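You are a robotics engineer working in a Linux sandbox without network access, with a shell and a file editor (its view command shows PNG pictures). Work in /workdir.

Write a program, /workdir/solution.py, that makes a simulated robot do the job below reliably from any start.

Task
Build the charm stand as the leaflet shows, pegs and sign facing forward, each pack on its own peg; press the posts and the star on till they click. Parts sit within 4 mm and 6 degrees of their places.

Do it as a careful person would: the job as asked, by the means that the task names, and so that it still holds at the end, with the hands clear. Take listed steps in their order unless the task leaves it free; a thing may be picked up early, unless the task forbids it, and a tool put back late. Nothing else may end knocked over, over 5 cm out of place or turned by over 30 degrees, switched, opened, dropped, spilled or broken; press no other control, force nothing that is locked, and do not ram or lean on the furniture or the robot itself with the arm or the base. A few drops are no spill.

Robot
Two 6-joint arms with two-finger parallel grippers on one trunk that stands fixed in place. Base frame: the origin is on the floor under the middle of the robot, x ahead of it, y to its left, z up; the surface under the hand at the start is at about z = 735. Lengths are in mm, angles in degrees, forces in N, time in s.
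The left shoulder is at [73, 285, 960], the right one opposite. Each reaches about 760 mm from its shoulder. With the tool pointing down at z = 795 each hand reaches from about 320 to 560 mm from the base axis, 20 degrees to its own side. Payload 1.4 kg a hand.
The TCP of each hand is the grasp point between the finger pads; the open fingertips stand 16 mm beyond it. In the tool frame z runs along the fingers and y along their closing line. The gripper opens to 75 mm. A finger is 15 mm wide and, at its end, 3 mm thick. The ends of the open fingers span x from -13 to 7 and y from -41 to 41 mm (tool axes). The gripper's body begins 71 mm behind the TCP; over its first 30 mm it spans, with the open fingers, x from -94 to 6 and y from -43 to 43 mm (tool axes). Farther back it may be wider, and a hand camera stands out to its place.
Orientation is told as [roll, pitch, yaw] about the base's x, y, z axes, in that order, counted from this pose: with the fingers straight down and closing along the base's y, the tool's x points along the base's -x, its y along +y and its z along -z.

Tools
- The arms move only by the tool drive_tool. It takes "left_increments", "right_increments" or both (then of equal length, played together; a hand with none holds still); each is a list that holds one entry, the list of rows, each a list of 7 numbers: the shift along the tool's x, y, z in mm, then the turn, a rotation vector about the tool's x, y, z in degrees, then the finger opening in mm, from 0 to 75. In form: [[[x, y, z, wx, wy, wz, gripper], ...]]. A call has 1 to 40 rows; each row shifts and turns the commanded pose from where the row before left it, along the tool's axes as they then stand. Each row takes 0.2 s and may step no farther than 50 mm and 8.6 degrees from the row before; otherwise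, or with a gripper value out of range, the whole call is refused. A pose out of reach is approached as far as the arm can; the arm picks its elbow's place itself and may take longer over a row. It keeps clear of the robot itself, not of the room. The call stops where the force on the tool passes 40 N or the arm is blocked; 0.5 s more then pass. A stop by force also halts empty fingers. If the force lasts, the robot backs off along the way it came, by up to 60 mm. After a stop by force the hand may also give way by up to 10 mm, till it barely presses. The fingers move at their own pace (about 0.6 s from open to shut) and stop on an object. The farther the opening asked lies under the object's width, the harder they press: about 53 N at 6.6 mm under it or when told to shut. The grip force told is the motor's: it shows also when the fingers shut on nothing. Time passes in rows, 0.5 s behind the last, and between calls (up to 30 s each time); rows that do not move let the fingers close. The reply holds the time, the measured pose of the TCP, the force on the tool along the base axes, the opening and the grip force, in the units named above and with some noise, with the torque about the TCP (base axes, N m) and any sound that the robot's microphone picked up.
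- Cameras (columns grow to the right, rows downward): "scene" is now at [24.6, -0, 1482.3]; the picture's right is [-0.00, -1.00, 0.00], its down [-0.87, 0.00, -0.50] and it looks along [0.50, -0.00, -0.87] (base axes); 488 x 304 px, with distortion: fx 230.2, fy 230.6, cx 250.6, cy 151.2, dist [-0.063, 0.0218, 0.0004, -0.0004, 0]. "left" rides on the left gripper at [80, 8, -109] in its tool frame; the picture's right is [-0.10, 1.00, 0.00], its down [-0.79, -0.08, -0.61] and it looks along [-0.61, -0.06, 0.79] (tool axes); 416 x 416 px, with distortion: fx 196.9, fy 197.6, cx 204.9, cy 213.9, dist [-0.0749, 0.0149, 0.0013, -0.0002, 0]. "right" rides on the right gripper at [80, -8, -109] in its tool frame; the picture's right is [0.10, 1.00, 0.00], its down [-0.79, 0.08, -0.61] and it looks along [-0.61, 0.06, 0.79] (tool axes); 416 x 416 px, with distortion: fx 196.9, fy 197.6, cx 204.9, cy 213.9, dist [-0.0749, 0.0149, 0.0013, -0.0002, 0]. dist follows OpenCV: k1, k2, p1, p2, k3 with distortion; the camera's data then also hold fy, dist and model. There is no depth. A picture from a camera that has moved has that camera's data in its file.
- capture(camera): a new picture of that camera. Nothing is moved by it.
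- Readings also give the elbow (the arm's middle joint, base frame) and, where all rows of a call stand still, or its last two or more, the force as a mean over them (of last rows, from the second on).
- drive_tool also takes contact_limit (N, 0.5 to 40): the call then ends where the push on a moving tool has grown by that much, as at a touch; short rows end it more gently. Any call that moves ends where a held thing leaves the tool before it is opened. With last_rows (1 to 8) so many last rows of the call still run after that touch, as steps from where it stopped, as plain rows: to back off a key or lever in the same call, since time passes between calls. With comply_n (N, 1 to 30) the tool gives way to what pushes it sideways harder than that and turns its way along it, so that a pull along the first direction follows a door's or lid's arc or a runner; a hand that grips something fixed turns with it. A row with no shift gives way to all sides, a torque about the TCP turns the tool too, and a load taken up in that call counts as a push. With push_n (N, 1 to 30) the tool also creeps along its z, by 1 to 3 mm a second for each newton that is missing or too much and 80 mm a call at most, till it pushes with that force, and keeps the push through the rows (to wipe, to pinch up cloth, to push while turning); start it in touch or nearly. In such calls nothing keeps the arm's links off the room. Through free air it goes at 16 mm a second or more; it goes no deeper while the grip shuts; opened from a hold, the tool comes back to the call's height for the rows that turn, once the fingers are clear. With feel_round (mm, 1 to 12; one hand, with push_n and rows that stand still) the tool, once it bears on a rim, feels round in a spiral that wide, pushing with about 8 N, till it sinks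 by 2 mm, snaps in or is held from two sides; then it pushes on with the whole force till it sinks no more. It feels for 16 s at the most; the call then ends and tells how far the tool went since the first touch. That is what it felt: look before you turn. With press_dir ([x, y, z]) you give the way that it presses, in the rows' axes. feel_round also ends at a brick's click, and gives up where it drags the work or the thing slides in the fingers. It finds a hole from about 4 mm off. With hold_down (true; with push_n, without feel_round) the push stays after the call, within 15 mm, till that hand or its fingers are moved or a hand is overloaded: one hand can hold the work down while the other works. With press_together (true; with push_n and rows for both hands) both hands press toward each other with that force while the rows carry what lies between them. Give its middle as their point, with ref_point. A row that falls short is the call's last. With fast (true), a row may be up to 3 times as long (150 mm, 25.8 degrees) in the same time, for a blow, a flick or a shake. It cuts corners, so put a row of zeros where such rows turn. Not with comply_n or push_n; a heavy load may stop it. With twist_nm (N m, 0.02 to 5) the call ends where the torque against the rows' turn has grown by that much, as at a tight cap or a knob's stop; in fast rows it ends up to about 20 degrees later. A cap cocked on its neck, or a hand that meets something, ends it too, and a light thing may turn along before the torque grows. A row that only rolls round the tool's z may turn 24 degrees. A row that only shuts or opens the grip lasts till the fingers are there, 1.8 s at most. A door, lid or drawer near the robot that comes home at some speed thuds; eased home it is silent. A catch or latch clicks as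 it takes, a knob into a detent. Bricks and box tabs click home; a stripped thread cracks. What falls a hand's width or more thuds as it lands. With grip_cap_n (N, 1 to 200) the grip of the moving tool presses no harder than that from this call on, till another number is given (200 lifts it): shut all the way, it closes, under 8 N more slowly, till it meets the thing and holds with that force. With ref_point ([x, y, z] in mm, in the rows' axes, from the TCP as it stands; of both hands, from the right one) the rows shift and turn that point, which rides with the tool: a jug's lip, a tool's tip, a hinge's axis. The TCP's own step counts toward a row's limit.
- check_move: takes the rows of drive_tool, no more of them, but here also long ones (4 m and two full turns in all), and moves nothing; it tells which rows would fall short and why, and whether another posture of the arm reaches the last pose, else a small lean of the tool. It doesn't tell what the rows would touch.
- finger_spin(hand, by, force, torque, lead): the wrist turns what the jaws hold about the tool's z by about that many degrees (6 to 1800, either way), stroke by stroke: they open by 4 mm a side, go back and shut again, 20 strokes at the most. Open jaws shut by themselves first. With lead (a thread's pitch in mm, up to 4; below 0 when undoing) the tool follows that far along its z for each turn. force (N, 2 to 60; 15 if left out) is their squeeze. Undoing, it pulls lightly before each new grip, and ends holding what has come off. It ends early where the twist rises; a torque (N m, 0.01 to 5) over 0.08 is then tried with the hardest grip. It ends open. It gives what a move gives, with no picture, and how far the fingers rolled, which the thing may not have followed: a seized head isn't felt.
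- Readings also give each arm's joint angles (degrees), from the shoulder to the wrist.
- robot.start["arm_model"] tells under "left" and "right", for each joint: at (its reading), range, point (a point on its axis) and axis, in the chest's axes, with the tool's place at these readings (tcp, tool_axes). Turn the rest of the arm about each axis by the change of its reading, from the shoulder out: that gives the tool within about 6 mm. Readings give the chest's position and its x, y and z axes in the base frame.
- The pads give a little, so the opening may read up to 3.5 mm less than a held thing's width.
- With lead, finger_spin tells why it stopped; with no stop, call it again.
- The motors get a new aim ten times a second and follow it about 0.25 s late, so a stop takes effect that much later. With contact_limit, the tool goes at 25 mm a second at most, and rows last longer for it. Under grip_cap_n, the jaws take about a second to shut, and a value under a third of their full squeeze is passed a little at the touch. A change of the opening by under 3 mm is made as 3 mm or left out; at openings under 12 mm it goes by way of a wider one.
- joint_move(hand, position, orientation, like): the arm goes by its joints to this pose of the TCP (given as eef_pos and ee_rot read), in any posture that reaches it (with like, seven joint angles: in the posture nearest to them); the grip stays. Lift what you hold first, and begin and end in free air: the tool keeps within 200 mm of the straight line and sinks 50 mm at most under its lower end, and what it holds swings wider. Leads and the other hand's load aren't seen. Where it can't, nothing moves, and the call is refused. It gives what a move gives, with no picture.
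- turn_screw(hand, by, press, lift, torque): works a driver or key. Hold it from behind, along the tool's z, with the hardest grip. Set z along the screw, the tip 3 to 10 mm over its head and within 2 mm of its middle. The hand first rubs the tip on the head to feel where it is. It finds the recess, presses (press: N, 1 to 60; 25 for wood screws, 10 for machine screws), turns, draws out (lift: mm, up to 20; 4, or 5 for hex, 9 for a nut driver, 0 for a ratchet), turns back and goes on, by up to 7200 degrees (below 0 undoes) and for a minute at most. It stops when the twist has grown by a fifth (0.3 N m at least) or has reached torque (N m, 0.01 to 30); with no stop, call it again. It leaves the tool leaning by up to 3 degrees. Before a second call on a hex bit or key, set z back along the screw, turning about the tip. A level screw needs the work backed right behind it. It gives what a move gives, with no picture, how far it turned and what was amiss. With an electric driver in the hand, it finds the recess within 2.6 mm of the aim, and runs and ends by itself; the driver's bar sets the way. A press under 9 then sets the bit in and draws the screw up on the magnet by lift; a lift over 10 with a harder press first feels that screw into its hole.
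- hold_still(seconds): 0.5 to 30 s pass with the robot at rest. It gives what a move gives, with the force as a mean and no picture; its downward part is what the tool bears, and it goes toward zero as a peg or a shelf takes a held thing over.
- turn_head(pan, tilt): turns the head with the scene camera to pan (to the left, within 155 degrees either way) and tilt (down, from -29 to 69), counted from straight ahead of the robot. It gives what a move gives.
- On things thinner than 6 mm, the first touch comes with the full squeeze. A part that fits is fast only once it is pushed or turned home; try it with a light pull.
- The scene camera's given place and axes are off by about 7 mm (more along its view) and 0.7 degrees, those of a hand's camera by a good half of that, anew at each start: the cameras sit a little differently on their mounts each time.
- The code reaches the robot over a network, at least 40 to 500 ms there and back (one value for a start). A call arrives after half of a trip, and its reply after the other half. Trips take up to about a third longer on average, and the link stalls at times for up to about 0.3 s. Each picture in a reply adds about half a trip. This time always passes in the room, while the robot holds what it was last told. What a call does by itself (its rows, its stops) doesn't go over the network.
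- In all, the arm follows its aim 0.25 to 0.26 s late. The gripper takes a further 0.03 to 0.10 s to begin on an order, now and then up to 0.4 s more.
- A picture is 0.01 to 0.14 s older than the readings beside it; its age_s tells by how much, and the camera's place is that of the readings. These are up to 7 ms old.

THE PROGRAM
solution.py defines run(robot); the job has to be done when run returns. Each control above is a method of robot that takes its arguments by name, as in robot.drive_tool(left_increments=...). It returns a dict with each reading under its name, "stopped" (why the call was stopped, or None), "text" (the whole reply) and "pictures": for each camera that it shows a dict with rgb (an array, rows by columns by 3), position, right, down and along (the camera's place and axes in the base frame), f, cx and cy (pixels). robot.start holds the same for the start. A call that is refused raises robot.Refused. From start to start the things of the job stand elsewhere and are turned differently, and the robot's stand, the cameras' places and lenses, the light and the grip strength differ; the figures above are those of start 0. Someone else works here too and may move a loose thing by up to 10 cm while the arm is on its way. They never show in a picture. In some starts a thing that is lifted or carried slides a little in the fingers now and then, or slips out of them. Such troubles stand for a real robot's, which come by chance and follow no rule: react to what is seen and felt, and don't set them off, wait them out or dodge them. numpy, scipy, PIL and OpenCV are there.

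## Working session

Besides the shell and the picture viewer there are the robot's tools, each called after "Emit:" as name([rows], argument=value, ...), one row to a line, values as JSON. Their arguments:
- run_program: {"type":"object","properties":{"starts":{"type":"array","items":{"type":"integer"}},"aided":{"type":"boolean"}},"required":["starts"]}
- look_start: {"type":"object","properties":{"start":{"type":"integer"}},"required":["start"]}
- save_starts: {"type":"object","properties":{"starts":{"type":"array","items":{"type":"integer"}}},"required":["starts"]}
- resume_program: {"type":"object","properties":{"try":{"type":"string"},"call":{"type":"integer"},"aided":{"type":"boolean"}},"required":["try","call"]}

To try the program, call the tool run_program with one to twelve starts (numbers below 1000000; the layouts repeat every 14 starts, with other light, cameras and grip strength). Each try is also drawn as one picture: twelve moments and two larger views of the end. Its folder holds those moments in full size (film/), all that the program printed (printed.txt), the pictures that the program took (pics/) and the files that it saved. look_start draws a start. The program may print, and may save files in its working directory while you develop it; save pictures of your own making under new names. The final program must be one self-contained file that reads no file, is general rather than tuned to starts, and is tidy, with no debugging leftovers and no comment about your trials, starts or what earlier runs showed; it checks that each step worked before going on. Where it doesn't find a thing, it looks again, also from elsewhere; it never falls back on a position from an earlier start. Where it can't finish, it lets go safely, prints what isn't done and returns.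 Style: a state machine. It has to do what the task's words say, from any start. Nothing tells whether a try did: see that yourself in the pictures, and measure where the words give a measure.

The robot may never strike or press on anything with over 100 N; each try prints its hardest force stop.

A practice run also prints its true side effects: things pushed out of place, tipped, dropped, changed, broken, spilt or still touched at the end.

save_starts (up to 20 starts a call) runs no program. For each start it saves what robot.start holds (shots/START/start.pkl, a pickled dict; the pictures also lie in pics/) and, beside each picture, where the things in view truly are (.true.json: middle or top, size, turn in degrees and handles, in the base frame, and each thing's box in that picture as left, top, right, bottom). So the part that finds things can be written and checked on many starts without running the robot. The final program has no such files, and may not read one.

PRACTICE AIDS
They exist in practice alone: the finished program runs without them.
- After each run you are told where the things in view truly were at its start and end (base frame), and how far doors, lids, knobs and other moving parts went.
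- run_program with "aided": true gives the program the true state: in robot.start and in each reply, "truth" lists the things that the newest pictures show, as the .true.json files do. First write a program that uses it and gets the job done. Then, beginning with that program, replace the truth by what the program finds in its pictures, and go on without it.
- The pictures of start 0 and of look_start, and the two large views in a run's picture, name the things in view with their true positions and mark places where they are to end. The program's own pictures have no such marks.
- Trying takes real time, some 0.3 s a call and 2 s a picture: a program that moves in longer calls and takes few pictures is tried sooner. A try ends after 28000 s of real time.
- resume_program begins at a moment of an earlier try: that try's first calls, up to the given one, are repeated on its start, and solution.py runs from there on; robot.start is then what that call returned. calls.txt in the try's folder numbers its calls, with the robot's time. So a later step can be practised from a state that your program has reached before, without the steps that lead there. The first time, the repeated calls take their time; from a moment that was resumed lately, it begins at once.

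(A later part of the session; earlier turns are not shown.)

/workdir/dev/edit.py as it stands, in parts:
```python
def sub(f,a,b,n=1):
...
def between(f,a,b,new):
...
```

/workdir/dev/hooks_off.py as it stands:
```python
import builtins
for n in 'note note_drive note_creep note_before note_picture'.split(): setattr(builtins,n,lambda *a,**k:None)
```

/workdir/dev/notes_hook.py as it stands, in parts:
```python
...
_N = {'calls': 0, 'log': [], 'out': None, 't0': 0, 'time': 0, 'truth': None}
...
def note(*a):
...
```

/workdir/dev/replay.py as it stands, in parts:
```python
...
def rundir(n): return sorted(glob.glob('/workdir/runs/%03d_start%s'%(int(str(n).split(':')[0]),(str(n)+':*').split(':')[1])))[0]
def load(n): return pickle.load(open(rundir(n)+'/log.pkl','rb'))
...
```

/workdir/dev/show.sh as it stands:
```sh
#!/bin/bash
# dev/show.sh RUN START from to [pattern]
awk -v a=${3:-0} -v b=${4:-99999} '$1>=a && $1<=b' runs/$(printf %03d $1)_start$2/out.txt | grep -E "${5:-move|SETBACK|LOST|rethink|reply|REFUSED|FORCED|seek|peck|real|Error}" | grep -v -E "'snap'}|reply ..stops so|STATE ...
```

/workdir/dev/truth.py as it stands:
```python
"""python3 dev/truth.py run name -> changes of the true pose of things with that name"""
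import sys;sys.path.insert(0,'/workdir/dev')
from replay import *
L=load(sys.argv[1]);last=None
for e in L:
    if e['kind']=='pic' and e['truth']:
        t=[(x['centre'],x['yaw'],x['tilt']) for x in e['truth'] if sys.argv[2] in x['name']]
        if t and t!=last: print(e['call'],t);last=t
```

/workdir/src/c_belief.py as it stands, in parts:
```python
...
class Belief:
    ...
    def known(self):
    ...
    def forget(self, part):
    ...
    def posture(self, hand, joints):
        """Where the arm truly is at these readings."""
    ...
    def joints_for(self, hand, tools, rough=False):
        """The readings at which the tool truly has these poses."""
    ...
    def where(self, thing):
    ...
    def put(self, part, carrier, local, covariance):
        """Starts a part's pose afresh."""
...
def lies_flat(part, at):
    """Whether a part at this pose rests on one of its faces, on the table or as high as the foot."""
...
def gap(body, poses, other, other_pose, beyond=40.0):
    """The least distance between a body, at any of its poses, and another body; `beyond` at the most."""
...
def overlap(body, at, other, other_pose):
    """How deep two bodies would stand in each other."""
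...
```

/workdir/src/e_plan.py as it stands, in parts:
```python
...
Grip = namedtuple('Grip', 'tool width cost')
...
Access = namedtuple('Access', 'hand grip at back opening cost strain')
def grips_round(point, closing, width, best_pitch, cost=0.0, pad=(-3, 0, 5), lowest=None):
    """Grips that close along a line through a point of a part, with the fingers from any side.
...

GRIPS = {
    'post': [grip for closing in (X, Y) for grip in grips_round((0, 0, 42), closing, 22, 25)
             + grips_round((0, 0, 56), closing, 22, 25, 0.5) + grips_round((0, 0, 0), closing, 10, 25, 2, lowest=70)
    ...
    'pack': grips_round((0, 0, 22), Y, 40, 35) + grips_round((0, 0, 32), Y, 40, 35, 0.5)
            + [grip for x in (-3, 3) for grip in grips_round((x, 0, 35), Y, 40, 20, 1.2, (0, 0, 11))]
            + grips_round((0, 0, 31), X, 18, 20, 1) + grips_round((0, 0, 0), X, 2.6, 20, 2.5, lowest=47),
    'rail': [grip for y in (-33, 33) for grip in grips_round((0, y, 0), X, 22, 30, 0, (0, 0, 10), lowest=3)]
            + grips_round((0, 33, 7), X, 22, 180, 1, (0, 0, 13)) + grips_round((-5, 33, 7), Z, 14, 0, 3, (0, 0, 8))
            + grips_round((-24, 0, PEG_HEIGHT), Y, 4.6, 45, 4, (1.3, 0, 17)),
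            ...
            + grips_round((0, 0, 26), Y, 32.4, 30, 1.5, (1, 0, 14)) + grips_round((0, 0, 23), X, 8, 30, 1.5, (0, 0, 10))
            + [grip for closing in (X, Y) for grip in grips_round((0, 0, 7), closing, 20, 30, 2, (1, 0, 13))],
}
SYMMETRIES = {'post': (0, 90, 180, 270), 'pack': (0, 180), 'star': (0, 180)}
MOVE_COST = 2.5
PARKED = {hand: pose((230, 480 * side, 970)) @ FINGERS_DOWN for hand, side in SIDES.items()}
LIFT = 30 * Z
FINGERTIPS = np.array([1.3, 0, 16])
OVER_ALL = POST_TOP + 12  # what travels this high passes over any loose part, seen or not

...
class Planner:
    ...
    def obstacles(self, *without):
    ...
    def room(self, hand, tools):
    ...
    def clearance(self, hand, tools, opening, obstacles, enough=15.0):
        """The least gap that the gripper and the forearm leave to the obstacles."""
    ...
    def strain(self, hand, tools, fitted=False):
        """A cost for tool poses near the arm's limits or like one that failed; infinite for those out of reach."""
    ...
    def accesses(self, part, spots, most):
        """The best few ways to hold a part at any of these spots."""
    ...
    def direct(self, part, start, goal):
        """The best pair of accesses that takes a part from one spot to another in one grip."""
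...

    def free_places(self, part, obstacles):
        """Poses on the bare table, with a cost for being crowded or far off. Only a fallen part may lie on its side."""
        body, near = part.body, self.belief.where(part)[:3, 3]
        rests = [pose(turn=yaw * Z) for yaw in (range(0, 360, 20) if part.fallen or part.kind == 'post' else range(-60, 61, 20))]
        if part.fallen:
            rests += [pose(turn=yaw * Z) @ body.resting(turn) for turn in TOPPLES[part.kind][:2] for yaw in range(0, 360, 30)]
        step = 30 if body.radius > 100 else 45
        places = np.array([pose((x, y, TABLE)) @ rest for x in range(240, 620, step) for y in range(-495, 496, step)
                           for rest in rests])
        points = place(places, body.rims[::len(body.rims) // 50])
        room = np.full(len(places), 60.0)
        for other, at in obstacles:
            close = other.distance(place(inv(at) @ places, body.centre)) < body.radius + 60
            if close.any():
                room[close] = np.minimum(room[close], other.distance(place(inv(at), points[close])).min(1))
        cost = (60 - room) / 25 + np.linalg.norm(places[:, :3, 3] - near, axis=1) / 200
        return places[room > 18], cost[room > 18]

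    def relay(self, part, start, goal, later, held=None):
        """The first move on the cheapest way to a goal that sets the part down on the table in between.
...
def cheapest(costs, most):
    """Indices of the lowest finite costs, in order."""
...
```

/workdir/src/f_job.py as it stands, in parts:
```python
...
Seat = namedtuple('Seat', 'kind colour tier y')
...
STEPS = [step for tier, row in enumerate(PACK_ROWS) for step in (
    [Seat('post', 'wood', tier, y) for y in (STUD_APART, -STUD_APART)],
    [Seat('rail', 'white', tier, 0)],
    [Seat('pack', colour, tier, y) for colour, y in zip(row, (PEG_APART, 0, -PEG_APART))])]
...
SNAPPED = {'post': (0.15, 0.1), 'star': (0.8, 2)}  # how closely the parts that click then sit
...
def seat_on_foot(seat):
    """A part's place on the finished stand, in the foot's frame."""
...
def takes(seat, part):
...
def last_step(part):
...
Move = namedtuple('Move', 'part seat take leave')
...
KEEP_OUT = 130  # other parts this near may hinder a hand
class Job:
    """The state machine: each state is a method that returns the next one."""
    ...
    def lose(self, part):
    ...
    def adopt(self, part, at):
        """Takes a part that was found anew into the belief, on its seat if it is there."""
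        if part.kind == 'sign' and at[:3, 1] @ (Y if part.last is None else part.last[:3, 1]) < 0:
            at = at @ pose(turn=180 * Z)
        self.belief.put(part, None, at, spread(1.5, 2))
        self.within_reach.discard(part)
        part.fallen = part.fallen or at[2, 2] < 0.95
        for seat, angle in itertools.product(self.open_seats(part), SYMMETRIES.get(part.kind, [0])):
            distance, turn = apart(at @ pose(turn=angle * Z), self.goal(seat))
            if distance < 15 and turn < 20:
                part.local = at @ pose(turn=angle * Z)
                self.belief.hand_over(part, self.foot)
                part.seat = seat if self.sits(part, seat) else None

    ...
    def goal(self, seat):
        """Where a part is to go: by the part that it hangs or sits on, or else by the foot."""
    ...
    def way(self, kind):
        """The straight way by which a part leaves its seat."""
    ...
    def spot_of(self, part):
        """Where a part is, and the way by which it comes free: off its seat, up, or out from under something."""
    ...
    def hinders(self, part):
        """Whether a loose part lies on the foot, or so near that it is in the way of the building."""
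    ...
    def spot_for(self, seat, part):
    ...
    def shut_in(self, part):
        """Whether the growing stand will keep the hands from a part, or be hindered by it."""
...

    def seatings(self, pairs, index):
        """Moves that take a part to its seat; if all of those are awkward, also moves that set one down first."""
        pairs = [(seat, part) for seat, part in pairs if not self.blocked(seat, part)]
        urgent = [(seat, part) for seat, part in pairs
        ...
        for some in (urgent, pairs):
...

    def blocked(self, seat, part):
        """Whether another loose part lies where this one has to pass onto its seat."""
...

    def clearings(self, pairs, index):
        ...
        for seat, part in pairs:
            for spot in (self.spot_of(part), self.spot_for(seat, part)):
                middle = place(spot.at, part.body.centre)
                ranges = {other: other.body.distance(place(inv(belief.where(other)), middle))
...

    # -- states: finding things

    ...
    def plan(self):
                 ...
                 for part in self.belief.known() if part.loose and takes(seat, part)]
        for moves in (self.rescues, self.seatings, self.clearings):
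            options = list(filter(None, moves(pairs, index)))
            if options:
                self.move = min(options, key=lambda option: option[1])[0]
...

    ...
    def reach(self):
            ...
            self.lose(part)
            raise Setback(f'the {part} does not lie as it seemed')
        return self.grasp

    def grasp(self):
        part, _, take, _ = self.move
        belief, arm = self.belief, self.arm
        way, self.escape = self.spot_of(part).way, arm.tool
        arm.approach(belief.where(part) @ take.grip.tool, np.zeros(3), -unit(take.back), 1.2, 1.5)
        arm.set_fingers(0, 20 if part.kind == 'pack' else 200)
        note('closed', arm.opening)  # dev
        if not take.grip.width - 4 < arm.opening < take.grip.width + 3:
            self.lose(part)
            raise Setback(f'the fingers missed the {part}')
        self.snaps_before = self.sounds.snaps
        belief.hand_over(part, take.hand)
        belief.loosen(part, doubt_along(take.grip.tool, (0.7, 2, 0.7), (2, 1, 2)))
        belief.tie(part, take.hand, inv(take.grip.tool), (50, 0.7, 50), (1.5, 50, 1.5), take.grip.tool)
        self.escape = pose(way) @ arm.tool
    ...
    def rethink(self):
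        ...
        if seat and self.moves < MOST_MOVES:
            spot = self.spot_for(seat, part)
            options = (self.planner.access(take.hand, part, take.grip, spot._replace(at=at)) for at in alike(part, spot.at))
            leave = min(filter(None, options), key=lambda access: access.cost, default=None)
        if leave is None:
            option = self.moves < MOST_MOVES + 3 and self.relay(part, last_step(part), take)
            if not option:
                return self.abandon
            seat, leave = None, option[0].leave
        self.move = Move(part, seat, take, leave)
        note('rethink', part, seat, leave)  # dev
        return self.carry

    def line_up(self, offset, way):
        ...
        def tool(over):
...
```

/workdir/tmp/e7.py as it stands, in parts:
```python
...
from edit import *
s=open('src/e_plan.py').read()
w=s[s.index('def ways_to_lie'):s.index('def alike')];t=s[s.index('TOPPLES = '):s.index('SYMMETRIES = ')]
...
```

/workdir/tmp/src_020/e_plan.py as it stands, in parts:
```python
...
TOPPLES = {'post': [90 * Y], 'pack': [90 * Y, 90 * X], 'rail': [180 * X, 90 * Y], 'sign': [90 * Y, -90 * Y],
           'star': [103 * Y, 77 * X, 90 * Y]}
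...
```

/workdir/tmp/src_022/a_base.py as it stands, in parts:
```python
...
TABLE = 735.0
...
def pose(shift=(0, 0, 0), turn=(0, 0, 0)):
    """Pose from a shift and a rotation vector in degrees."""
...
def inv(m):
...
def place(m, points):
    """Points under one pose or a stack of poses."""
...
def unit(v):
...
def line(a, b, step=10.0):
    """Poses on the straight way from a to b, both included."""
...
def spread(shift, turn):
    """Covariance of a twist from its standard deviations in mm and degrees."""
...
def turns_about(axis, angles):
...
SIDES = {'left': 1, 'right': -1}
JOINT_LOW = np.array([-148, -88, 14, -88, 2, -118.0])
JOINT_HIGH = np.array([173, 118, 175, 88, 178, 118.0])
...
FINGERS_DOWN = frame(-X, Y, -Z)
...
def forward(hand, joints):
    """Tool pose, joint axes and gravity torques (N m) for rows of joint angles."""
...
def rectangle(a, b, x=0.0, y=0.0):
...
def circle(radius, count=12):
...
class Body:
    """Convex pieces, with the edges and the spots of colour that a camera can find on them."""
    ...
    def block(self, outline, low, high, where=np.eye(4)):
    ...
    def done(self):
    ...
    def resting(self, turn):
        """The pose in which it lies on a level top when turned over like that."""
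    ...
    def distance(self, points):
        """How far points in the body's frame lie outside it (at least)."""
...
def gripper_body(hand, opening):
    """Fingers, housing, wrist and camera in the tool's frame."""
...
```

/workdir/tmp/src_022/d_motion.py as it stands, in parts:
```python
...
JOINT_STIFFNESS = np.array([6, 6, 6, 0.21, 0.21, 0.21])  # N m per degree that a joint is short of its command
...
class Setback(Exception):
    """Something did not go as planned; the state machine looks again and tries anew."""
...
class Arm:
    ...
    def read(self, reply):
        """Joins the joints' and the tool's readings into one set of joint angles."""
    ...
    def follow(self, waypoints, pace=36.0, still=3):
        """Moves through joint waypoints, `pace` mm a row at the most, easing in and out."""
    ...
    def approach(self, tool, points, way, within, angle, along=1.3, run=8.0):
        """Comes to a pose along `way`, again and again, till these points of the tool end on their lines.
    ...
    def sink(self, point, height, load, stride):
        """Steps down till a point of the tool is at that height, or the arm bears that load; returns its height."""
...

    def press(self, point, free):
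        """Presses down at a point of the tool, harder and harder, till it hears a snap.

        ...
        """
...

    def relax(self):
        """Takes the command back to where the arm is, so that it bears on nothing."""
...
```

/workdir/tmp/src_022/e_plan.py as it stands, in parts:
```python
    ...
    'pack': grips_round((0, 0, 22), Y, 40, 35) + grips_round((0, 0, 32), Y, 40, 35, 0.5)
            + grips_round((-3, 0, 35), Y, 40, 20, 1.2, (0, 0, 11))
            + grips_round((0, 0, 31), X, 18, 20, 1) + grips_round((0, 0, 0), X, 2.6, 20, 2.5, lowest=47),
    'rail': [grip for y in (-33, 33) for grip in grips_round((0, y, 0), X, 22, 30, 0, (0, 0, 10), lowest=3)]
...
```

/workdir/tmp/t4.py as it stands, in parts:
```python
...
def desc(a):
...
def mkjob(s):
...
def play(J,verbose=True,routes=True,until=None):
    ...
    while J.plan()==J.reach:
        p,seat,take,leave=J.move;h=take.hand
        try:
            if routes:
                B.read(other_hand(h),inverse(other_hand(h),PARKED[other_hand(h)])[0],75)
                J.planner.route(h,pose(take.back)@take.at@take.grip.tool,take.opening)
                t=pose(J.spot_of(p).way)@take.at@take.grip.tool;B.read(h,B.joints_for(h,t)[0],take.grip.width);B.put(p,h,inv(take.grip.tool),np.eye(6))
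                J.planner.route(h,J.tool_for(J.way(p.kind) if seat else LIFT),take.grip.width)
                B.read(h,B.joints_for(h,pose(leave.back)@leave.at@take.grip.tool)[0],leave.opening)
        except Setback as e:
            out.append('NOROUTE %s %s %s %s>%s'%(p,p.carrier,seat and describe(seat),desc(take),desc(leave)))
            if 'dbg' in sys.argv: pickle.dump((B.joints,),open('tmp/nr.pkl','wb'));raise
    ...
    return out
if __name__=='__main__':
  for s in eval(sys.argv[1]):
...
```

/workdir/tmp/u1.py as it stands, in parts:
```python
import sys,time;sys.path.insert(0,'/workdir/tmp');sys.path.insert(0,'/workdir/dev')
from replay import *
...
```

```bash
cd /workdir && python3 - <<'E'
import sys; sys.path.insert(0,'dev')
from edit import *
sub('src/e_plan.py',"""            + [grip for x in (-3, 3) for grip in grips_round((x, 0, 35), Y, 40, 20, 1.2, (0, 0, 11))]
""","""            + grips_round((-3, 0, 35), Y, 40, 20, 1.2, (0, 0, 11))
""")
sub('src/e_plan.py',"""GRIPS = {
""","""def nips(middle, half, closing, cost=3.0):
    \"\"\"Grips with only the fingertips on a box, from any side: for a part that has fallen close to something.\"\"\"
    grips = grips_round(middle, closing, 2 * np.dot(half, closing), 0, pad=FINGERTIPS)[::2]
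    return [Grip(grip.tool @ pose((9 - (half / np.maximum(abs(grip.tool[:3, 2]), 1e-6)).min()) * Z), grip.width, cost)
            for grip in grips]


FINGERTIPS = np.array([1.3, 0, 16])
GRIPS = {
""")
sub('src/e_plan.py',"""LIFT = 30 * Z
FINGERTIPS = np.array([1.3, 0, 16])
""","""LIFT = 30 * Z
""")
sub('src/e_plan.py',"""grips_round((0, 0, 0), X, 2.6, 20, 2.5, lowest=47),
""","""grips_round((0, 0, 0), X, 2.6, 20, 2.5, lowest=47)
            + [grip for closing in (X, Y, Z) for grip in nips((0, 0, 21), (9, 20, 21), closing)],
""")
sub('src/f_job.py',"""        self.belief.put(part, None, at, spread(1.5, 2))
""","""        if at[2, 2] < 0.95:  # of the poses that look alike, take the one that is nearest to those in TOPPLES
            at = min((at @ pose(turn=angle * Z) for angle in SYMMETRIES.get(part.kind, [0])), key=lambda at: 2 * at[2, 0] - at[2, 1])
        self.belief.put(part, None, at, spread(1.5, 2))
""")
between('src/f_job.py',"""            for spot in (self.spot_of(part), self.spot_for(seat, part)):
""","""    # -- states: finding things""","""            spot = self.spot_for(seat, part)
            if not self.blocked(seat, part) and self.planner.accesses(part, [spot], 1):
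                spot = self.spot_of(part)
            middle = place(spot.at, part.body.centre)
            ranges = {other: other.body.distance(place(inv(belief.where(other)), middle))
                      for other in belief.known() if other.loose and other is not part}
            near = sorted((other for other in ranges if ranges[other] < KEEP_OUT), key=ranges.get)
            if near and self.planner.accesses(part, [spot._replace(obstacles=self.planner.obstacles(part, *near))], 1):
                zone = Body().block(circle(KEEP_OUT), -250, 100).done(), pose(middle)
                yield next(filter(None, (self.relay(other, last_step(other), avoiding=[zone]) for other in near)), None)

""")
E
cat > tmp/t5.py <<'E'
"""offline test: fallen parts; python3 tmp/t5.py kinds range [diag]"""
import sys;sys.path.insert(0,'/workdir/tmp')
from t4 import *
def settle(J,p,at):
    """drop onto the foot, or lean on its edge"""
    B=J.belief;F=B.where(J.foot);slab=Body().block(rectangle(100,260),0,18).done()
    if gap(p.body,at,slab,F)>0.5 and overlap(p.body,at,slab,F)<=0: return at,'table'
    c=place(inv(F)@at,p.body.centre)
    if abs(c[0])<49 and abs(c[1])<129: return pose(18*Z)@at,'foot'
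    out=np.array([np.sign(c[0]),0,0]) if abs(c[0])-50>abs(c[1])-130 else np.array([0,np.sign(c[1]),0])
    out=F[:3,:3]@out;axis=np.cross(Z,out)
    for a in range(2,60):
        cc=place(at,p.body.centre);t=pose(cc,axis*a)@pose(-cc)@at;t=pose((TABLE-place(t,p.body.rims)[:,2].min())*Z)@t
        if gap(p.body,t,slab,F)>-0.3 and overlap(p.body,t,slab,F)<=0.3: return t,'lean%d'%a
    return None,None
def case(n,kinds):
    rng=np.random.default_rng(n);s=n%14;kind=kinds[n%len(kinds)]
    J=mkjob(s);B=J.belief
    idx=rng.choice([i for i,st in enumerate(STEPS) if st[0].kind==kind]);order=list(STEPS[idx]);rng.shuffle(order);order=[Seat(*o) for o in order]
    if kind=='post': order=list(STEPS[idx])
    k=rng.integers(len(order))
    for seat in [x for st in STEPS[:idx] for x in st]+order[:k]:
        p=next(p for p in J.parts if p.loose and takes(seat,p));B.put(p,J.foot,seat_on_foot(seat),np.eye(6));p.seat=seat
    seat=order[k];p=next(p for p in J.parts if p.loose and takes(seat,p))
    for other in order[k+1:]:
        if kind=='pack': q=next(q for q in J.parts if q.loose and takes(other,q));B.forget(q);q.kind='leaflet';J.skip=getattr(J,'skip',[])+[other]
    J.within_reach|=set(J.parts)
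    rests=[np.eye(4)]+[p.body.resting(t) for t in TOPPLES[kind]]
    odds={'pack':[.05,.75,.2],'post':[.1,.9],'rail':[.6,.3,.1],'sign':[.3,.35,.35],'star':[.1,.6,.2,.1]}[kind]
    for tries in range(300):
        r=rng.choice(len(rests),p=odds);t=rng.random()
        c=t*B.where(p)[:3,3]+(1-t)*(J.goal(seat)[:3,3]+J.way(kind))+rng.normal(size=3)*25;yaw=rng.uniform(0,360) if p.body.radius<100 else rng.normal()*25
        at=pose((c[0],c[1],TABLE),yaw*Z)@pose(-place(rests[r],p.body.centre)*(1,1,0))@rests[r]@pose(turn=Z*rng.choice(SYMMETRIES.get(kind,[0])))
        at,how=settle(J,p,at)
        if at is not None and all(gap(p.body,at,b,a)>-0.5 for b,a in J.planner.obstacles(p)) and not any(overlap(p.body,at,b,a)>0.5 for b,a in J.planner.obstacles(p)): break
    B.forget(p);p.fallen=True;J.adopt(p,at)
    return J,p,seat,'%s rest %d %s %s %d'%(kind,r,how,(c-B.where(J.foot)[:3,3])[:2],yaw)
if __name__=='__main__':
  for n in eval(sys.argv[2]):
    J,p,seat,text=case(n,sys.argv[1].split(','));B=J.belief;t0=time.time();at=B.where(p)
    near=[(str(q)[:4],int(gap(p.body,at,q.body,B.where(q),70))) for q in B.known() if q is not p and gap(p.body,at,q.body,B.where(q),70)<40]
    if 'diag' in sys.argv:
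        P=J.planner;sp=J.spot_of(p);loose=[q for q in B.known() if q.loose]
        print(n,text,'way',sp.way,[(len(a),a and round(float(a[0].cost),1)) for a in (P.accesses(p,[sp._replace(obstacles=o)],6) for o in (sp.obstacles,P.obstacles(*loose),[]))],near);continue
    out=play(J,True,True,lambda J:seat in J.built or J.moves>7)
    ok=seat in J.built and not any('NOROUTE' in o for o in out)
    print(n,'OK ' if ok else 'BAD','%.0fs'%(time.time()-t0),text,len(out),*([] if ok and len(out)<4 and 'v' not in sys.argv else [near,' | '.join(o.replace('RELAY ','>') for o in out)]),flush=True)
E
(timeout 560 python3 tmp/t5.py pack "range(100,122)" > tmp/o1 2>&1 &  timeout 560 python3 tmp/t5.py pack "range(122,144)" > tmp/o2 2>&1; wait); cut -c1-190 tmp/o1 tmp/o2
```

```text
100 OK  2s pack rest 0 table [ -52. -290.] 247 1
101 OK  1s pack rest 1 table [-102. -116.] 131 1
102 BAD 69s pack rest 2 foot [-17.   7.] 52 0 [('foot', 0), ('rail', 25), ('red ', 16), ('blue', 28)] 
103 OK  2s pack rest 1 table [ -74. -276.] 238 1
104 BAD 96s pack rest 2 lean34 [-59.  43.] 78 0 [('foot', 0), ('rail', 29), ('red ', 7), ('yell', 13)] 
105 OK  17s pack rest 1 table [ -27. -192.] 194 1
106 OK  18s pack rest 1 lean2 [ -34. -166.] 106 2
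107 OK  11s pack rest 1 table [ -99. -150.] 356 2
108 BAD 23s pack rest 1 foot [-10. -58.] 158 0 [('foot', 0), ('post', 10)] 
/workdir/tmp/t4.py:43: UserWarning: Gimbal lock detected. Setting third angle to zero since it is not possible to uniquely determine all angles.
  if verbose or take.cost+leave.cost>6: out.append('%s %s>%s'%(str(p).split()[0],desc(take),desc(leave).split()[-1]))
109 OK  18s pack rest 1 lean30 [-69.  -0.] 181 1
110 OK  3s pack rest 1 lean24 [ -40. -157.] 252 1
111 OK  18s pack rest 1 lean9 [-81. -84.] 348 2
112 BAD 25s pack rest 1 table [-73. 117.] 94 0 [('foot', 1)] 
113 BAD 25s pack rest 1 foot [ 32. -48.] 61 0 [('foot', 0), ('post', 12)] 
114 OK  10s pack rest 1 lean32 [ -65. -143.] 184 2
115 OK  16s pack rest 1 table [ -39. -307.] 147 2
116 OK  24s pack rest 2 table [  64. -215.] 112 3
117 OK  10s pack rest 1 lean23 [  -7. -143.] 140 2
118 OK  19s pack rest 1 lean31 [ -21. -146.] 334 3
119 OK  9s pack rest 2 foot [ -39. -103.] 6 2
120 OK  5s pack rest 1 table [  45. -282.] 134 2
121 OK  6s pack rest 1 foot [ -45. -109.] 77 2
122 OK  24s pack rest 1 table [-87. -14.] 27 2
123 BAD 23s pack rest 1 foot [ 4. 28.] 99 0 [('foot', 0), ('post', 36)] 
124 OK  14s pack rest 1 table [-144. -205.] 125 1
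125 OK  12s pack rest 1 lean9 [-81. -54.] 313 2
126 OK  21s pack rest 1 table [  47. -200.] 338 2
127 OK  1s pack rest 1 table [ -91. -336.] 293 1
128 OK  21s pack rest 1 lean37 [-60.  -6.] 183 2
129 OK  27s pack rest 2 table [  20. -281.] 128 3
130 OK  12s pack rest 1 table [-90. -23.] 182 2
131 OK  12s pack rest 1 foot [-16.   2.] 207 1
132 OK  16s pack rest 1 table [   5. -238.] 338 1
133 BAD 12s pack rest 1 lean25 [  61. -154.] 314 2 [('foot', 0), ('rail', 34), ('post', 6)] NOROUTE green pack right green pack r w40 p-24 y-40 c3.2>r w40 p82 y0 c2.1 | green r w40 p-24 y-40
134 OK  2s pack rest 1 table [-107. -336.] 237 1
135 OK  30s pack rest 2 table [   3. -246.] 181 3
136 OK  1s pack rest 1 table [-105. -368.] 63 1
137 OK  20s pack rest 1 table [  69. -180.] 64 1
138 OK  12s pack rest 1 table [-152. -210.] 60 1
139 OK  20s pack rest 1 foot [-42. -62.] 82 2
140 OK  15s pack rest 1 table [-115. -108.] 78 1
141 BAD 23s pack rest 1 foot [-17. -85.] 192 0 [('foot', 0), ('post', 1)] 
142 OK  33s pack rest 2 table [-104. -194.] 125 3
/workdir/tmp/t4.py:43: UserWarning: Gimbal lock detected. Setting third angle to zero since it is not possible to uniquely determine all angles.
  if verbose or take.cost+leave.cost>6: out.append('%s %s>%s'%(str(p).split()[0],desc(take),desc(leave).split()[-1]))
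143 OK  21s pack rest 1 table [-120. -169.] 41 1
```

```bash
cd /workdir && (timeout 570 python3 -W ignore tmp/t5.py post,star "range(200,236)" > tmp/o1 2>&1 &  timeout 570 python3 -W ignore tmp/t5.py rail,sign "range(200,236)" > tmp/o2 2>&1; wait); grep -c OK tmp/o1 tmp/o2; grep -hv OK tmp/o1 tmp/o2 | cut -c1-200
```

```text
tmp/o1:19
tmp/o2:14
203 BAD 12s star rest 2 table [81. 46.] 310 0 [('foot', 11)] 
205 BAD 11s star rest 3 table [102.  -8.] 48 0 [('foot', 24)] 
207 BAD 25s star rest 1 lean38 [ 61. -30.] 172 0 [('foot', 0)] 
209 BAD 16s star rest 1 table [ 86. -49.] 266 0 [('foot', 17)] 
211 BAD 27s star rest 1 foot [ 46. -41.] 358 0 [('foot', 0), ('rail', 37), ('yell', 24), ('blue', 24)] 
213 BAD 20s star rest 1 table [115.   9.] 300 0 [('foot', 34)] 
215 BAD 28s star rest 3 foot [21.  3.] 208 0 [('foot', 0), ('red ', 27), ('yell', 3), ('blue', 31)] 
217 BAD 21s star rest 2 lean2 [63. 13.] 326 0 [('foot', 0), ('yell', 36)] 
219 BAD 14s star rest 1 table [86. 49.] 293 0 [('foot', 16), ('post', 37)] 
221 BAD 34s star rest 1 foot [ 23. -16.] 316 0 [('foot', 0), ('yell', 3), ('blue', 15)] 
223 BAD 23s star rest 2 lean41 [ 70. -43.] 73 0 [('foot', 0), ('rail', 39)] 
225 BAD 31s star rest 1 foot [ 39. -81.] 326 0 [('foot', 0), ('rail', 37), ('blue', 14), ('post', 3)] 
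227 BAD 10s star rest 1 table [77. 35.] 124 0 [('foot', 8)] 
228 BAD 20s post rest 1 table [102. -87.] 346 0 [('foot', 5), ('post', 19)] 
229 BAD 11s star rest 2 table [  96. -120.] 250 0 [('foot', 20), ('post', 34)] 
231 BAD 19s star rest 1 table [115.  27.] 153 0 [] 
235 BAD 24s star rest 1 lean41 [ 59. -46.] 355 0 [('foot', 0), ('yell', 32), ('blue', 28), ('post', 38)] 
213 BAD 44s sign rest 2 lean6 [122. 161.] -44 3 [('foot', 1), ('red ', 18), ('post', 5)] NOROUTE sign left None l w5 p17 y3 c5.0>l w5 p-37 y99 c5.0 | >sign@12 l w5 p17 y3 c5.0>[600. 135.] 40 c5.0 | si
215 BAD 49s sign rest 2 lean54 [ 56. 117.] -1 2 [('foot', 0), ('rail', 38), ('red ', 28), ('yell', 27), ('blue', 38), ('post', 6)] NOROUTE sign left sign l w20 p35 y-121 c2.3>l w20 p45 y-90 c5.1 | sig
216 BAD 48s rail rest 0 foot [41. 63.] -8 0 [('foot', 0), ('red ', 8), ('yell', 5), ('blue', 28), ('post', 5), ('post', 35)] 
```

```bash
cd /workdir && python3 - <<'E'
import sys; sys.path.insert(0,'dev')
from edit import *
# motion
between('src/d_motion.py',"    def press(self, point, free):","    def relax(self):",'''    def loaded(self, joints, point, force):
        """Joint commands that press plumb down at a point of the tool: a plain step down would also push aside."""
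        tool, points, axes, _ = self.belief.posture(self.hand, joints)
        torques = np.cross(axes, place(tool, point)[:, None] - points) @ -Z * force / 1000
        return np.clip(joints + torques / JOINT_STIFFNESS, JOINT_LOW + 1, JOINT_HIGH - 1)

    def press(self, point, free):
        """Presses down at a point of the tool, harder and harder, till it hears a snap."""
        snaps = self.sounds.snaps
        for force in range(8, 37, 4):
            self.follow(self.loaded(self.joints, point, force), still=2)
            note('   press', force, place(self.tool, point), self.bearing - free)  # dev
            if self.sounds.snaps > snaps or self.bearing > free + 26:
                break
        self.relax()

    def wipe(self, point, shift, force):
        """Draws a point of the tool along while it presses down lightly."""
        self.follow(self.loaded(self.belief.joints_for(self.hand, line(self.tool, pose(shift) @ self.tool)), point, force), 6.0, 2)
        note('   wiped', place(self.tool, point), self.force)  # dev
        self.relax()

''')
# planning
sub('src/e_plan.py',"""            + [grip for closing in (X, Y) for grip in grips_round((0, 0, 7), closing, 20, 30, 2, (1, 0, 13))],
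""","""            + [grip for closing in (X, Y) for grip in grips_round((0, 0, 7), closing, 20, 30, 2, (1, 0, 13))]
            + [grip for side in (-1, 0, 1) for grip in grips_round(
                (0, 3 * side, 13.4 if side else 19.2), unit(Z + side * Y), 38, 0, 3, (1, 0, 13))[::2]],
""")
sub('src/e_plan.py',"""    def free_places(self, part, obstacles):
""",'''    def drag(self, part, toward):
        """Two accesses, between which the shut fingers bear on a part and draw it toward a point; None if they can't."""
        body, at, obstacles = part.body, self.belief.where(part), self.obstacles(part)
        middle = place(at, body.centre)
        columns = place(at, body.filling[body.distance(body.filling) < -2.5])[:, None] + np.arange(60)[:, None] * Z
        tops = columns[np.arange(len(columns)), (body.distance(place(inv(at), columns)) > 0).argmax(1)]
        turns = np.array([pose(turn=yaw * Z) @ pose(turn=-pitch * Y) @ FINGERS_DOWN @ pose(-FINGERTIPS, roll * Z)
                          for yaw in range(-120, 121, 15) for pitch in (35, 45, 55, 63) for roll in (0, 90, -90)])
        tools = np.array([pose(top + 4 * Z) @ turns for top in tops[::len(tops) // 8 + 1]]).reshape(-1, 4, 4)
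        off_middle = np.linalg.norm((place(tools, FINGERTIPS) - middle)[:, :2], axis=1) / body.radius
        costs = np.array([self.strain(hand, tools) + off_middle - tools[:, 2, 2] for hand in SIDES])
        shifts = [shift for length in (70, 35) for shift in turns_about(Z, range(0, 360, 20)) @ X * length
                  if min(gap(body, line(at, pose(shift + 2 * Z) @ at, 5)[1:], *obstacle, 0) for obstacle in obstacles) > -1.5]
        shifts = sorted(shifts, key=lambda shift: np.linalg.norm(middle + shift - toward))[:6]
        for hand, index in cheapest(costs, 1500 * bool(shifts)):
            hand, tool = list(SIDES)[hand], tools[index]
            back = 5 * Z - 45 * tool[:3, 2]

            def clear(way, among):
                path = line(tool, pose(way) @ tool, 15)
                return self.clearance(hand, tool[None], 0, among, 4) >= 4 and self.room(hand, path).min() > 1 and self.clearance(hand, path, 0, among, 4) >= 4

            if clear(back, obstacles) and gap(gripper_body(hand, 0), tool, body, at, 1) > 0:
                for shift in (shift for shift in shifts if clear(shift, obstacles) and clear(shift + back, obstacles)):
                    return [Access(hand, Grip(inv(at) @ tool, 0, 0), end, back, 0, 0, 0) for end in (at, pose(shift) @ at)]
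        return None

    def free_places(self, part, obstacles):
''')
# job
between('src/f_job.py',"    def seatings(self, pairs, index):","    def blocked(self",'''    def urgent(self, part, index):
        return part.carrier or part.fallen or self.hinders(part) or last_step(part) > index and self.shut_in(part)

    def seatings(self, pairs, index):
        """Moves that take a part to its seat; if all of those are awkward, also moves that set one down first."""
        pairs = [(seat, part) for seat, part in pairs if not self.blocked(seat, part)]
        options = []
        for seat, part in pairs:
            plan = self.planner.direct(part, self.spot_of(part), self.spot_for(seat, part))
            if plan:
                options.append((Move(part, seat, *plan), plan[0].cost + plan[1].cost))
        if min((cost for _, cost in options), default=np.inf) > MOVE_COST + 3:
            options += [self.relay(part, index) for _, part in pairs]
        return options

''')
sub('src/f_job.py',"""    # -- states: finding things
""",'''    def draggings(self, pairs, index):
        """Moves that draw a fallen part into the open: to the front of the stand, or round to its side."""
        stand = self.belief.where(self.foot)
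        for part in {part for _, part in pairs if part.fallen}:
            x, y, z = place(inv(stand), self.belief.middle(part))
            toward = (-130, y / 2, z) if x < 50 and abs(y) < 150 else (30, np.copysign(270, y), z)
            plan = self.planner.drag(part, place(stand, toward))
            yield plan and (Move(part, None, *plan), 0)

    # -- states: finding things
''')
sub('src/f_job.py',"""        for moves in (self.rescues, self.seatings, self.clearings):
            options = list(filter(None, moves(pairs, index)))
""","""        urgent = [pair for pair in pairs if self.urgent(pair[1], index)]
        others = [pair for pair in pairs if pair not in urgent]
        for some, moves in [(pairs, self.rescues), *itertools.product((urgent, others), (self.seatings, self.clearings, self.draggings))]:
            options = list(filter(None, moves(some, index)))
""")
sub('src/f_job.py',"""            raise Setback(f'the {part} does not lie as it seemed')
        return self.grasp
""",'''            raise Setback(f'the {part} does not lie as it seemed')
        return self.grasp if take.opening else self.drag

    def drag(self):
        """Bears lightly on a part with the shut fingers and draws it along; it is then looked for anew."""
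        part, _, take, leave = self.move
        arm, shift = self.arm, leave.at[:3, 3] - take.at[:3, 3]
        self.escape, tool = arm.tool, self.belief.where(part) @ take.grip.tool
        arm.approach(pose(2 * Z) @ tool, FINGERTIPS, -unit(take.back), 2.0, 2.5)
        arm.sink(FINGERTIPS, place(tool, FINGERTIPS)[2] - 3, arm.bearing + 4, 2)
        arm.wipe(FINGERTIPS, shift, 4)
        self.lose(part)
        self.planner.failures.append((take.hand, tool))
        arm.shift(6 * Z)
        arm.shift(take.back)
        return self.choose
''')
E
sed -n '/def mkjob/,/^def play/p' tmp/t4.py >/dev/null; python3 - <<'E'
s=open('/workdir/tmp/t4.py').read()
s=s.replace("""        p,seat,take,leave=J.move;h=take.hand
""","""        p,seat,take,leave=J.move;h=take.hand
        if not take.opening:
            out.append('DRAG %s %s'%(desc(take),(leave.at-take.at)[:2,3]));at=leave.at
            import t5
            at2=pose((TABLE-place(at,p.body.rims)[:,2].min())*Z)@at
            if lies_flat(p,at): at2=t5.settle(J,p,at2)[0]
            B.put(p,None,at if at2 is None else at2,np.eye(6))
            if until and until(J): break
            continue
""")
open('/workdir/tmp/t4.py','w').write(s)
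E
(timeout 570 python3 -W ignore tmp/t5.py pack "[102,104,108,112,113,123,141]" v > tmp/o1 2>&1 &  timeout 570 python3 -W ignore tmp/t5.py post,star "[203,205,207,209,211,213,215,217,219,228]" v > tmp/o2 2>&1; wait); cat tmp/o1 tmp/o2 | cut -c1-260
```

```text
102 OK  210s pack rest 2 foot [-17.   7.] 52 6 [('foot', 0), ('rail', 25), ('red ', 16), ('blue', 28)] DRAG l w0 p0 y-149 c0.0 [-35.   0.] | DRAG r w0 p0 y-45 c0.0 [-35.   0.] | DRAG r w0 p54 y59 c0.0 [-35.   0.] | >yellow pack@5 l w18 p0 y-37 c3.0>[285.  45.]
104 BAD 258s pack rest 2 lean34 [-59.  43.] 78 8 [('foot', 0), ('rail', 29), ('red ', 7), ('yell', 13)] DRAG r w0 p0 y-45 c0.0 [-33. -12.] | DRAG l w0 p0 y15 c0.0 [-33. -12.] | DRAG l w0 p0 y0 c0.0 [-18. -30.] | DRAG l w0 p0 y0 c0.0 [27. 22.] | DRAG l w0 p0 y0
108 OK  16s pack rest 1 foot [-10. -58.] 158 3 [('foot', 0), ('post', 10)] DRAG r w0 p63 y-14 c0.0 [-33.  12.] | >red pack@3 r w40 p60 y-21 c4.4>[ 285. -180.] 80 c3.0 | red r w40 p37 y80 c0.1>c0.8
112 OK  11s pack rest 1 table [-73. 117.] 94 2 [('foot', 1)] DRAG l w0 p0 y-15 c0.0 [-66. -24.] | red r w40 p-22 y94 c2.8>c2.8
113 OK  17s pack rest 1 foot [ 32. -48.] 61 4 [('foot', 0), ('post', 12)] DRAG l w0 p0 y-119 c0.0 [-35.   0.] | DRAG r w0 p0 y-45 c0.0 [-54.  45.] | >red pack@3 l w40 p-13 y-115 c3.0>[ 285. -135.] 90 c3.0 | red r w40 p-37 y90 c2.3>c2.3
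123 OK  18s pack rest 1 foot [ 4. 28.] 99 2 [('foot', 0), ('post', 36)] DRAG l w0 p0 y-119 c0.0 [-54.  45.] | red r w40 p-22 y99 c3.9>c2.8
141 OK  13s pack rest 1 foot [-17. -85.] 192 3 [('foot', 0), ('post', 1)] DRAG r w0 p0 y-45 c0.0 [-54.  45.] | >red pack@3 l w40 p56 y19 c3.6>[ 285. -135.] 90 c3.0 | red r w40 p-37 y90 c2.3>c2.3
203 OK  54s star rest 2 table [81. 46.] 310 4 [('foot', 11)] DRAG l w0 p0 y15 c0.0 [-12.  69.] | DRAG l w0 p54 y-90 c0.0 [-12.  69.] | >star@13 l w8 p1 y40 c4.3>[510. 270.] 180 c3.5 | star l w8 p-31 y89 c0.5>c3.4
205 OK  61s star rest 3 table [102.  -8.] 48 3 [('foot', 24)] DRAG r w0 p34 y90 c0.0 [ 12. -69.] | >star@13 r w32 p14 y48 c5.3>[ 555. -135.] -90 c3.5 | star r w32 p-35 y-90 c2.8>c7.3
207 OK  70s star rest 1 lean38 [ 61. -30.] 172 5 [('foot', 0)] DRAG r w0 p0 y0 c0.0 [ -6. -34.] | DRAG r w0 p0 y-14 c0.0 [ 12. -69.] | DRAG r w0 p0 y-14 c0.0 [-12. -69.] | >star@13 r w32 p50 y0 c2.0>[ 510. -315.] 80 c2.0 | star r w8 p29 y-10 c0.0>c1.5
209 OK  50s star rest 1 table [ 86. -49.] 266 3 [('foot', 17)] DRAG r w0 p0 y-14 c0.0 [-12. -69.] | DRAG r w0 p0 y-14 c0.0 [-12. -69.] | star r w32 p-35 y-93 c2.8>c7.5
211 BAD 15s star rest 1 foot [ 46. -41.] 358 0 [('foot', 0), ('rail', 37), ('yell', 24), ('blue', 24)] 
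213 OK  37s star rest 1 table [115.   9.] 300 3 [('foot', 34)] DRAG l w0 p35 y-90 c0.0 [12. 69.] | >star@13 l w20 p16 y-59 c4.1>[555. 180.] 90 c4.1 | star l w32 p-35 y90 c2.8>c7.3
215 BAD 19s star rest 3 foot [21.  3.] 208 0 [('foot', 0), ('red ', 27), ('yell', 3), ('blue', 31)] 
217 BAD 14s star rest 2 lean2 [63. 13.] 326 0 [('foot', 0), ('yell', 36)] 
219 OK  60s star rest 1 table [86. 49.] 293 4 [('foot', 16), ('post', 37)] DRAG l w0 p0 y14 c0.0 [-12.  69.] | DRAG l w0 p0 y75 c0.0 [-12.  69.] | >star@13 l w32 p31 y-66 c5.0>[510. 225.] 90 c3.5 | star l w32 p-35 y90 c2.8>c7.3
228 OK  25s post rest 1 table [102. -87.] 346 3 [('foot', 5), ('post', 19)] DRAG r w0 p0 y-45 c0.0 [ -6. -34.] | >post@7 r w22 p7 y-12 c4.5>[ 555. -180.] -90 c3.5 | post r w22 p-37 y-90 c2.4>c3.8
```

```bash
cd /workdir && ls dev; cat dev/build.py; ls runs/022_start17; sed -n '431,436p' runs/022_start17/calls.txt | cut -c1-100
```

```text
ba0.py
base0.py
bot1.py
build.py
edit.py
errfit.py
fit0.py
hooks_off.py
kin.py
kin0.py
notes_hook.py
plot.py
replay.py
sheet.py
show.sh
stiff.py
truth.py
up.py
vis0.py
x_drop.py
"""python3 dev/build.py [final] [extra.py]"""
import sys,glob,re
final='final' in sys.argv
out=[]
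for f in sorted(glob.glob('/workdir/src/[a-z]_*.py')):
    dedent=None
    for l in open(f).read().split('\n'):
        if re.match(r'from [a-z]_\w+ import \*',l): continue
        if final and l.rstrip().endswith('# dev'):
            if l.strip().startswith('try:'): dedent=True
            if l.strip().startswith('finally:'): dedent=None
            continue
        out.append(l[4:] if final and dedent else l)
s=re.sub(r'\n{4,}','\n\n\n','\n'.join(out)).rstrip()+'\n'
if not final:
    s+=open('/workdir/dev/notes_hook.py').read()
    for a in sys.argv[1:]: s+='\n'+open(a).read()
open('/workdir/solution.py','w').write(s);compile(s,'solution.py','exec');print(len(s.split('\n')),'lines')
calls.txt
film
film.png
log.pkl
out.txt
pics
printed.txt
solution.py
431 764.2 s capture
432 784.9 s drive_tool
433 785.1 s capture
434 802.4 s capture
435 807.0 s drive_tool
436 807.2 s capture
```

```bash
cd /workdir && cat > dev/resume.py <<'E'
"""python3 dev/resume.py RUN:START call [extra.py...] : builds a solution that goes on from that (drive) call with the logged belief"""
import sys,subprocess,pickle
sys.path.insert(0,'/workdir/dev')
from replay import load,rundir
run,call=sys.argv[1],int(sys.argv[2]);L=load(run)
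e=next(e for e in L if e['kind']=='pic' and e['call']>call)
cmd={x['hand']:x['command'] for x in L if x['kind']=='drive' and x['call']<=call}
pickle.dump((e['before'],cmd),open('/workdir/tmp/resume.pkl','wb'))
open('/workdir/tmp/x_resume.py','w').write('''
def _begin(self):
    s, cmd = _pickle.load(open('/workdir/tmp/resume.pkl', 'rb')); B = self.belief; _N['calls'] = %d
    B.state, B.covariance, B.mats = s['state'].copy(), s['cov'].copy(), dict(s['mats'])
    for p, (k, c, car, loc, m, se) in zip(self.parts, s['parts']):
        p.seat = se and Seat(*se); p.carrier = self.parts[car] if isinstance(car, int) else car; p.local = loc
        p.fallen = loc is None or B.where(p)[2, 2] < 0.9
    for h, arm in self.arms.items(): arm.command = cmd[h]
    self.sounds.snaps = sum(seat.kind in SNAPPED for seat in self.built); self.sounds.pops = 0
    return self.choose
Job.begin = _begin
''' % call)
subprocess.run(['python3','/workdir/dev/build.py','/workdir/tmp/x_resume.py',*sys.argv[3:]]);print(rundir(run))
E
cat > tmp/x_forcedrag.py <<'E'
_seat = Job.seatings
def seatings(self, pairs, index):
    self.nd = getattr(self, 'nd', 0)
    if any(p.fallen for _, p in pairs) and self.nd < 2:
        self.nd += 1; return []
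    return _seat(self, pairs, index)
Job.seatings = seatings
Job.clearings = lambda *a: []
E
python3 dev/resume.py 22:17 426 tmp/x_forcedrag.py; sed -n '425,428p' runs/022_start17/calls.txt
```

```text
2594 lines
/workdir/runs/022_start17
425 752.1 s drive_tool
426 753.5 s drive_tool
427 753.7 s capture
428 758.2 s drive_tool
```

Emit:
resume_program(try="runs/022_start17", call=426, aided=true)

```text
start 17: the program ran to its end; ended at 1546 s after 365 calls; force stops 0; side effects: none; picture: runs/023_start17/film.png
truly, at the start (base frame, mm): peg rail middle [300.0, 262.0, 742.0], turned -103.0 degrees; red bear pack middle [605.0, -186.0, 768.0], turned -84.0 degrees; yellow bear pack middle [308.0, -210.0, 768.0], turned -82.0 degrees; blue bear pack middle [535.0, -348.0, 768.0], turned -79.0 degrees; peg rail middle [449.0, 282.0, 742.0], turned -98.0 degrees; pink heart pack middle [337.0, -289.0, 768.0], turned -118.0 degrees; purple heart pack middle [446.0, -304.0, 768.0], turned -89.0 degrees; green heart pack middle [396.0, -332.0, 768.0], turned -86.0 degrees; header sign middle [605.0, 211.0, 757.0], turned -84.0 degrees; square post middle [534.0, -196.0, 782.0], turned -93.0 degrees; square post middle [576.0, -274.0, 782.0], turned -101.0 degrees; square post middle [578.0, -330.0, 782.0], turned -108.0 degrees; square post middle [572.0, -404.0, 782.0], turned -92.0 degrees; star topper middle [595.0, -5.0, 754.0], turned -66.0 degrees; stand foot middle [433.0, 0.0, 751.0], turned -90.0 degrees
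truly, at the end (base frame, mm): peg rail middle [435.0, -1.0, 826.0], turned -89.0 degrees; red bear pack middle [424.0, 65.0, 802.0], turned -89.0 degrees; yellow bear pack middle [426.0, -1.0, 802.0], turned -89.0 degrees; blue bear pack middle [426.0, -67.0, 802.0], turned -89.0 degrees; peg rail middle [436.0, -1.0, 906.0], turned -89.0 degrees; pink heart pack middle [423.0, 65.0, 882.0], turned 91.0 degrees; purple heart pack middle [426.0, -1.0, 882.0], turned -89.0 degrees; green heart pack middle [427.0, -67.0, 882.0], turned -89.0 degrees; header sign middle [456.0, 0.0, 935.0], turned -89.0 degrees; square post middle [454.0, 112.0, 800.0], turned 1.0 degrees; square post middle [459.0, -112.0, 800.0], turned -89.0 degrees; square post middle [459.0, -112.0, 880.0], turned 1.0 degrees; square post middle [454.0, 112.0, 880.0], turned 91.0 degrees; star topper middle [456.0, 0.0, 969.0], turned -89.0 degrees; paint middle [268.0, -799.0, 762.0], turned -90.0 degrees
Setback: the left arm does not get to its place.
The stand is built.
```

```bash
cd /workdir && W=170 dev/show.sh 23 17 0 999 "move|SETBACK|LOST|inspect|wiped|Error|peck|reply|rethink" ; python3 dev/truth.py 23:17 pink | cut -c1-60;  python3 dev/truth.py 23:17 foot | cut -c1-60
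```

```text
431 inspect pink pack ([338.1 -282.1 742.6] [-1 0 -0]) 1.00 (0.93 0.99 1.00)
433 inspect pink pack ([337.7 -282.2 743.2] [1 -0 -0]) 2.00 (0.93 0.99 1.00) (0.91 1.00 1.00)
433 move pink pack None <R w0 at[342 -276 765] p0 y30 c0.0> <R w0 at[377 -276 765] p0 y30 c0.0>
445 wiped [378.4 -291.9 754 ] [-2.9 -1.4 3.9]
447 LOST pink pack
451 reply {'heard': 'pop, pop'}
454 inspect pink pack ([343.1 -282.6 742.2] [-1 0 -0]) 1.00 (0.92 1.00 1.00)
456 inspect pink pack ([342.2 -283 743.4] [-1 -0 -0]) 2.00 (0.93 1.00 1.00) (0.90 1.00 1.00)
456 move pink pack None <L w0 at[347 -276 765] p0 y30 c0.0> <L w0 at[382 -276 765] p0 y30 c0.0>
477 SETBACK the L arm does not get to its place
479 LOST red pack
483 inspect red pack ([437.1 59.4 785.5] [-0 -0 1]) 0.88 (0.79 0.86 0.92)
485 LOST blue pack
485 inspect red pack ([425.6 61.9 799 ] [0 -0 1]) 1.90 (0.79 0.85 0.96) (0.79 0.91 0.98)
488 inspect blue pack ([462.6 -54.3 774.5] [0.8 -0.2 -0.6]) 0.86 (0.78 1.00 0.93)
490 inspect blue pack ([428.7 -69.2 800.6] [-0 0 1]) 1.95 (0.83 0.81 0.97) (0.85 0.76 0.98)
490 move red pack pack0@66 <L w40 at[420 64 798] p68 y3 c1.8> <L w40 at[420 61 801] p67 y1 c2.3>
568 move pink pack None <R w40 at[338 -280 758] p44 y-19 c3.0> <R w40 at[327 -240 769] p-45 y-99 c3.0>
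593 move pink pack pack1@66 <R w40 at[329 -231 759] p37 y79 c0.1> <R w40 at[421 62 874] p37 y1 c0.8>
631 move green pack pack1@-66 <R w40 at[393 -336 759] p37 y4 c0.1> <R w40 at[423 -69 874] p37 y1 c0.9>
660 move purple pack pack1@0 <R w40 at[443 -307 759] p37 y1 c0.1> <R w40 at[422 -4 873] p37 y1 c2.2>
690 move sign sign1@0 <L w20 at[606 215 758] p37 y-83 c1.8> <L w20 at[457 3 937] p37 y-88 c2.9>
717 peck 0 -5.44 0.40 [0.3 0.2 8.7 0.1 0.2 8.4]
725 move star star1@0 <R w32.4 at[595 -51 773] p29 y40 c2.2> <R w32.4 at[452 -3 988] p29 y1 c2.2>
772 peck 0 -4.14 0.10 [0.1 1.2 3.9]
427 [([334.0, -279.0, 744.0], -111.0, 90)]
450 [([339.0, -280.0, 744.0], -111.0, 90)]
479 [([336.0, -277.0, 744.0], -110.0, 90)]
582 [([328.0, -222.0, 896.0], 170.0, 2)]
584 [([327.0, -222.0, 800.0], 170.0, 1)]
592 [([328.0, -222.0, 768.0], 169.0, 0)]
603 [([358.0, -16.0, 936.0], 101.0, 9)]
605 [([378.0, 65.0, 888.0], 92.0, 1)]
616 [([396.0, 67.0, 887.0], 91.0, 1)]
621 [([396.0, 65.0, 886.0], 91.0, 1)]
623 [([413.0, 63.0, 887.0], 90.0, 1)]
630 [([423.0, 65.0, 882.0], 91.0, 1)]
659 [([423.0, 65.0, 881.0], 91.0, 1)]
689 [([423.0, 64.0, 881.0], 91.0, 1)]
724 [([423.0, 64.0, 882.0], 91.0, 1)]
786 [([423.0, 65.0, 882.0], 91.0, 0)]
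427 [([433.0, 0.0, 751.0], -90.0, 0)]
450 [([435.0, 0.0, 751.0], -89.0, 0)]
454 [([434.0, -1.0, 751.0], -89.0, 0)]
```

```bash
cd /workdir && W=150 dev/show.sh 23 17 436 453 "." | grep -v " run " ; python3 - <<'E'
import sys;sys.path.insert(0,'/workdir/dev')
from replay import *
for e in load('23:17'):
    if e['kind']=='drive' and 443<=e['call']<=452: print(e['call'],e['hand'],e['joints'].round(),forward(e['hand'],e['joints']).tool[0][:3,3].round(),e['asked'][0],len(list(e['asked'][1].values())[0][0]) if e['asked'][0]=='drive_tool' else '',e['reply'].get('heard'))
E
python3 dev/replay.py 23:17 "[437,448,450]" 1.3 3 "(0,0,488,416)"
```

```text
437 pic R *pink:94/94/93
437 STATE drag
440 sink 5.40 [346.8 -290.3] -4.00
441 sink 4.03 [348.7 -289.7] -3.20
442 sink 2.77 [348.4 -290 ] -2.70
443 sink 0.83 [348.5 -290.1] -3.00
444 sink 0.42 [348.9 -290.5] -2.30
445 wiped [378.4 -291.9 754 ] [-2.9 -1.4 3.9]
446 relax [370.3 -280 763.3] 1.00
447 relax [369.4 -279.4 764.2] 1.30
447 LOST pink pack
449 STATE choose
450 pic scene *foot:78/99/65
450 STATE search
451 reply {'heard': 'pop, pop'}
452 pic scene *foot:77/99/98
443 right [ 36.  46. 124.  21. 153.  15.] [ 341. -272.  764.] joint_move  None
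444 right [ 36.  46. 124.  21. 153.  15.] [ 341. -272.  764.] joint_move  None
445 right [ 33.  48. 118.  19. 153.   8.] [ 370. -274.  763.] drive_tool 14 None
446 right [ 33.  48. 118.  20. 153.   8.] [ 368. -275.  764.] drive_tool 4 None
447 right [ 33.  48. 118.  21. 153.   8.] [ 367. -274.  765.] drive_tool 3 None
448 right [ 33.  47. 118.  21. 153.   8.] [ 368. -275.  769.] drive_tool 3 None
449 right [ 40.  45. 113.  40. 152.  22.] [ 351. -240.  796.] drive_tool 9 None
451 right [-39.   1. 105.  73.  93. -36.] [ 226. -478.  972.] drive_tool 18 pop, pop
```

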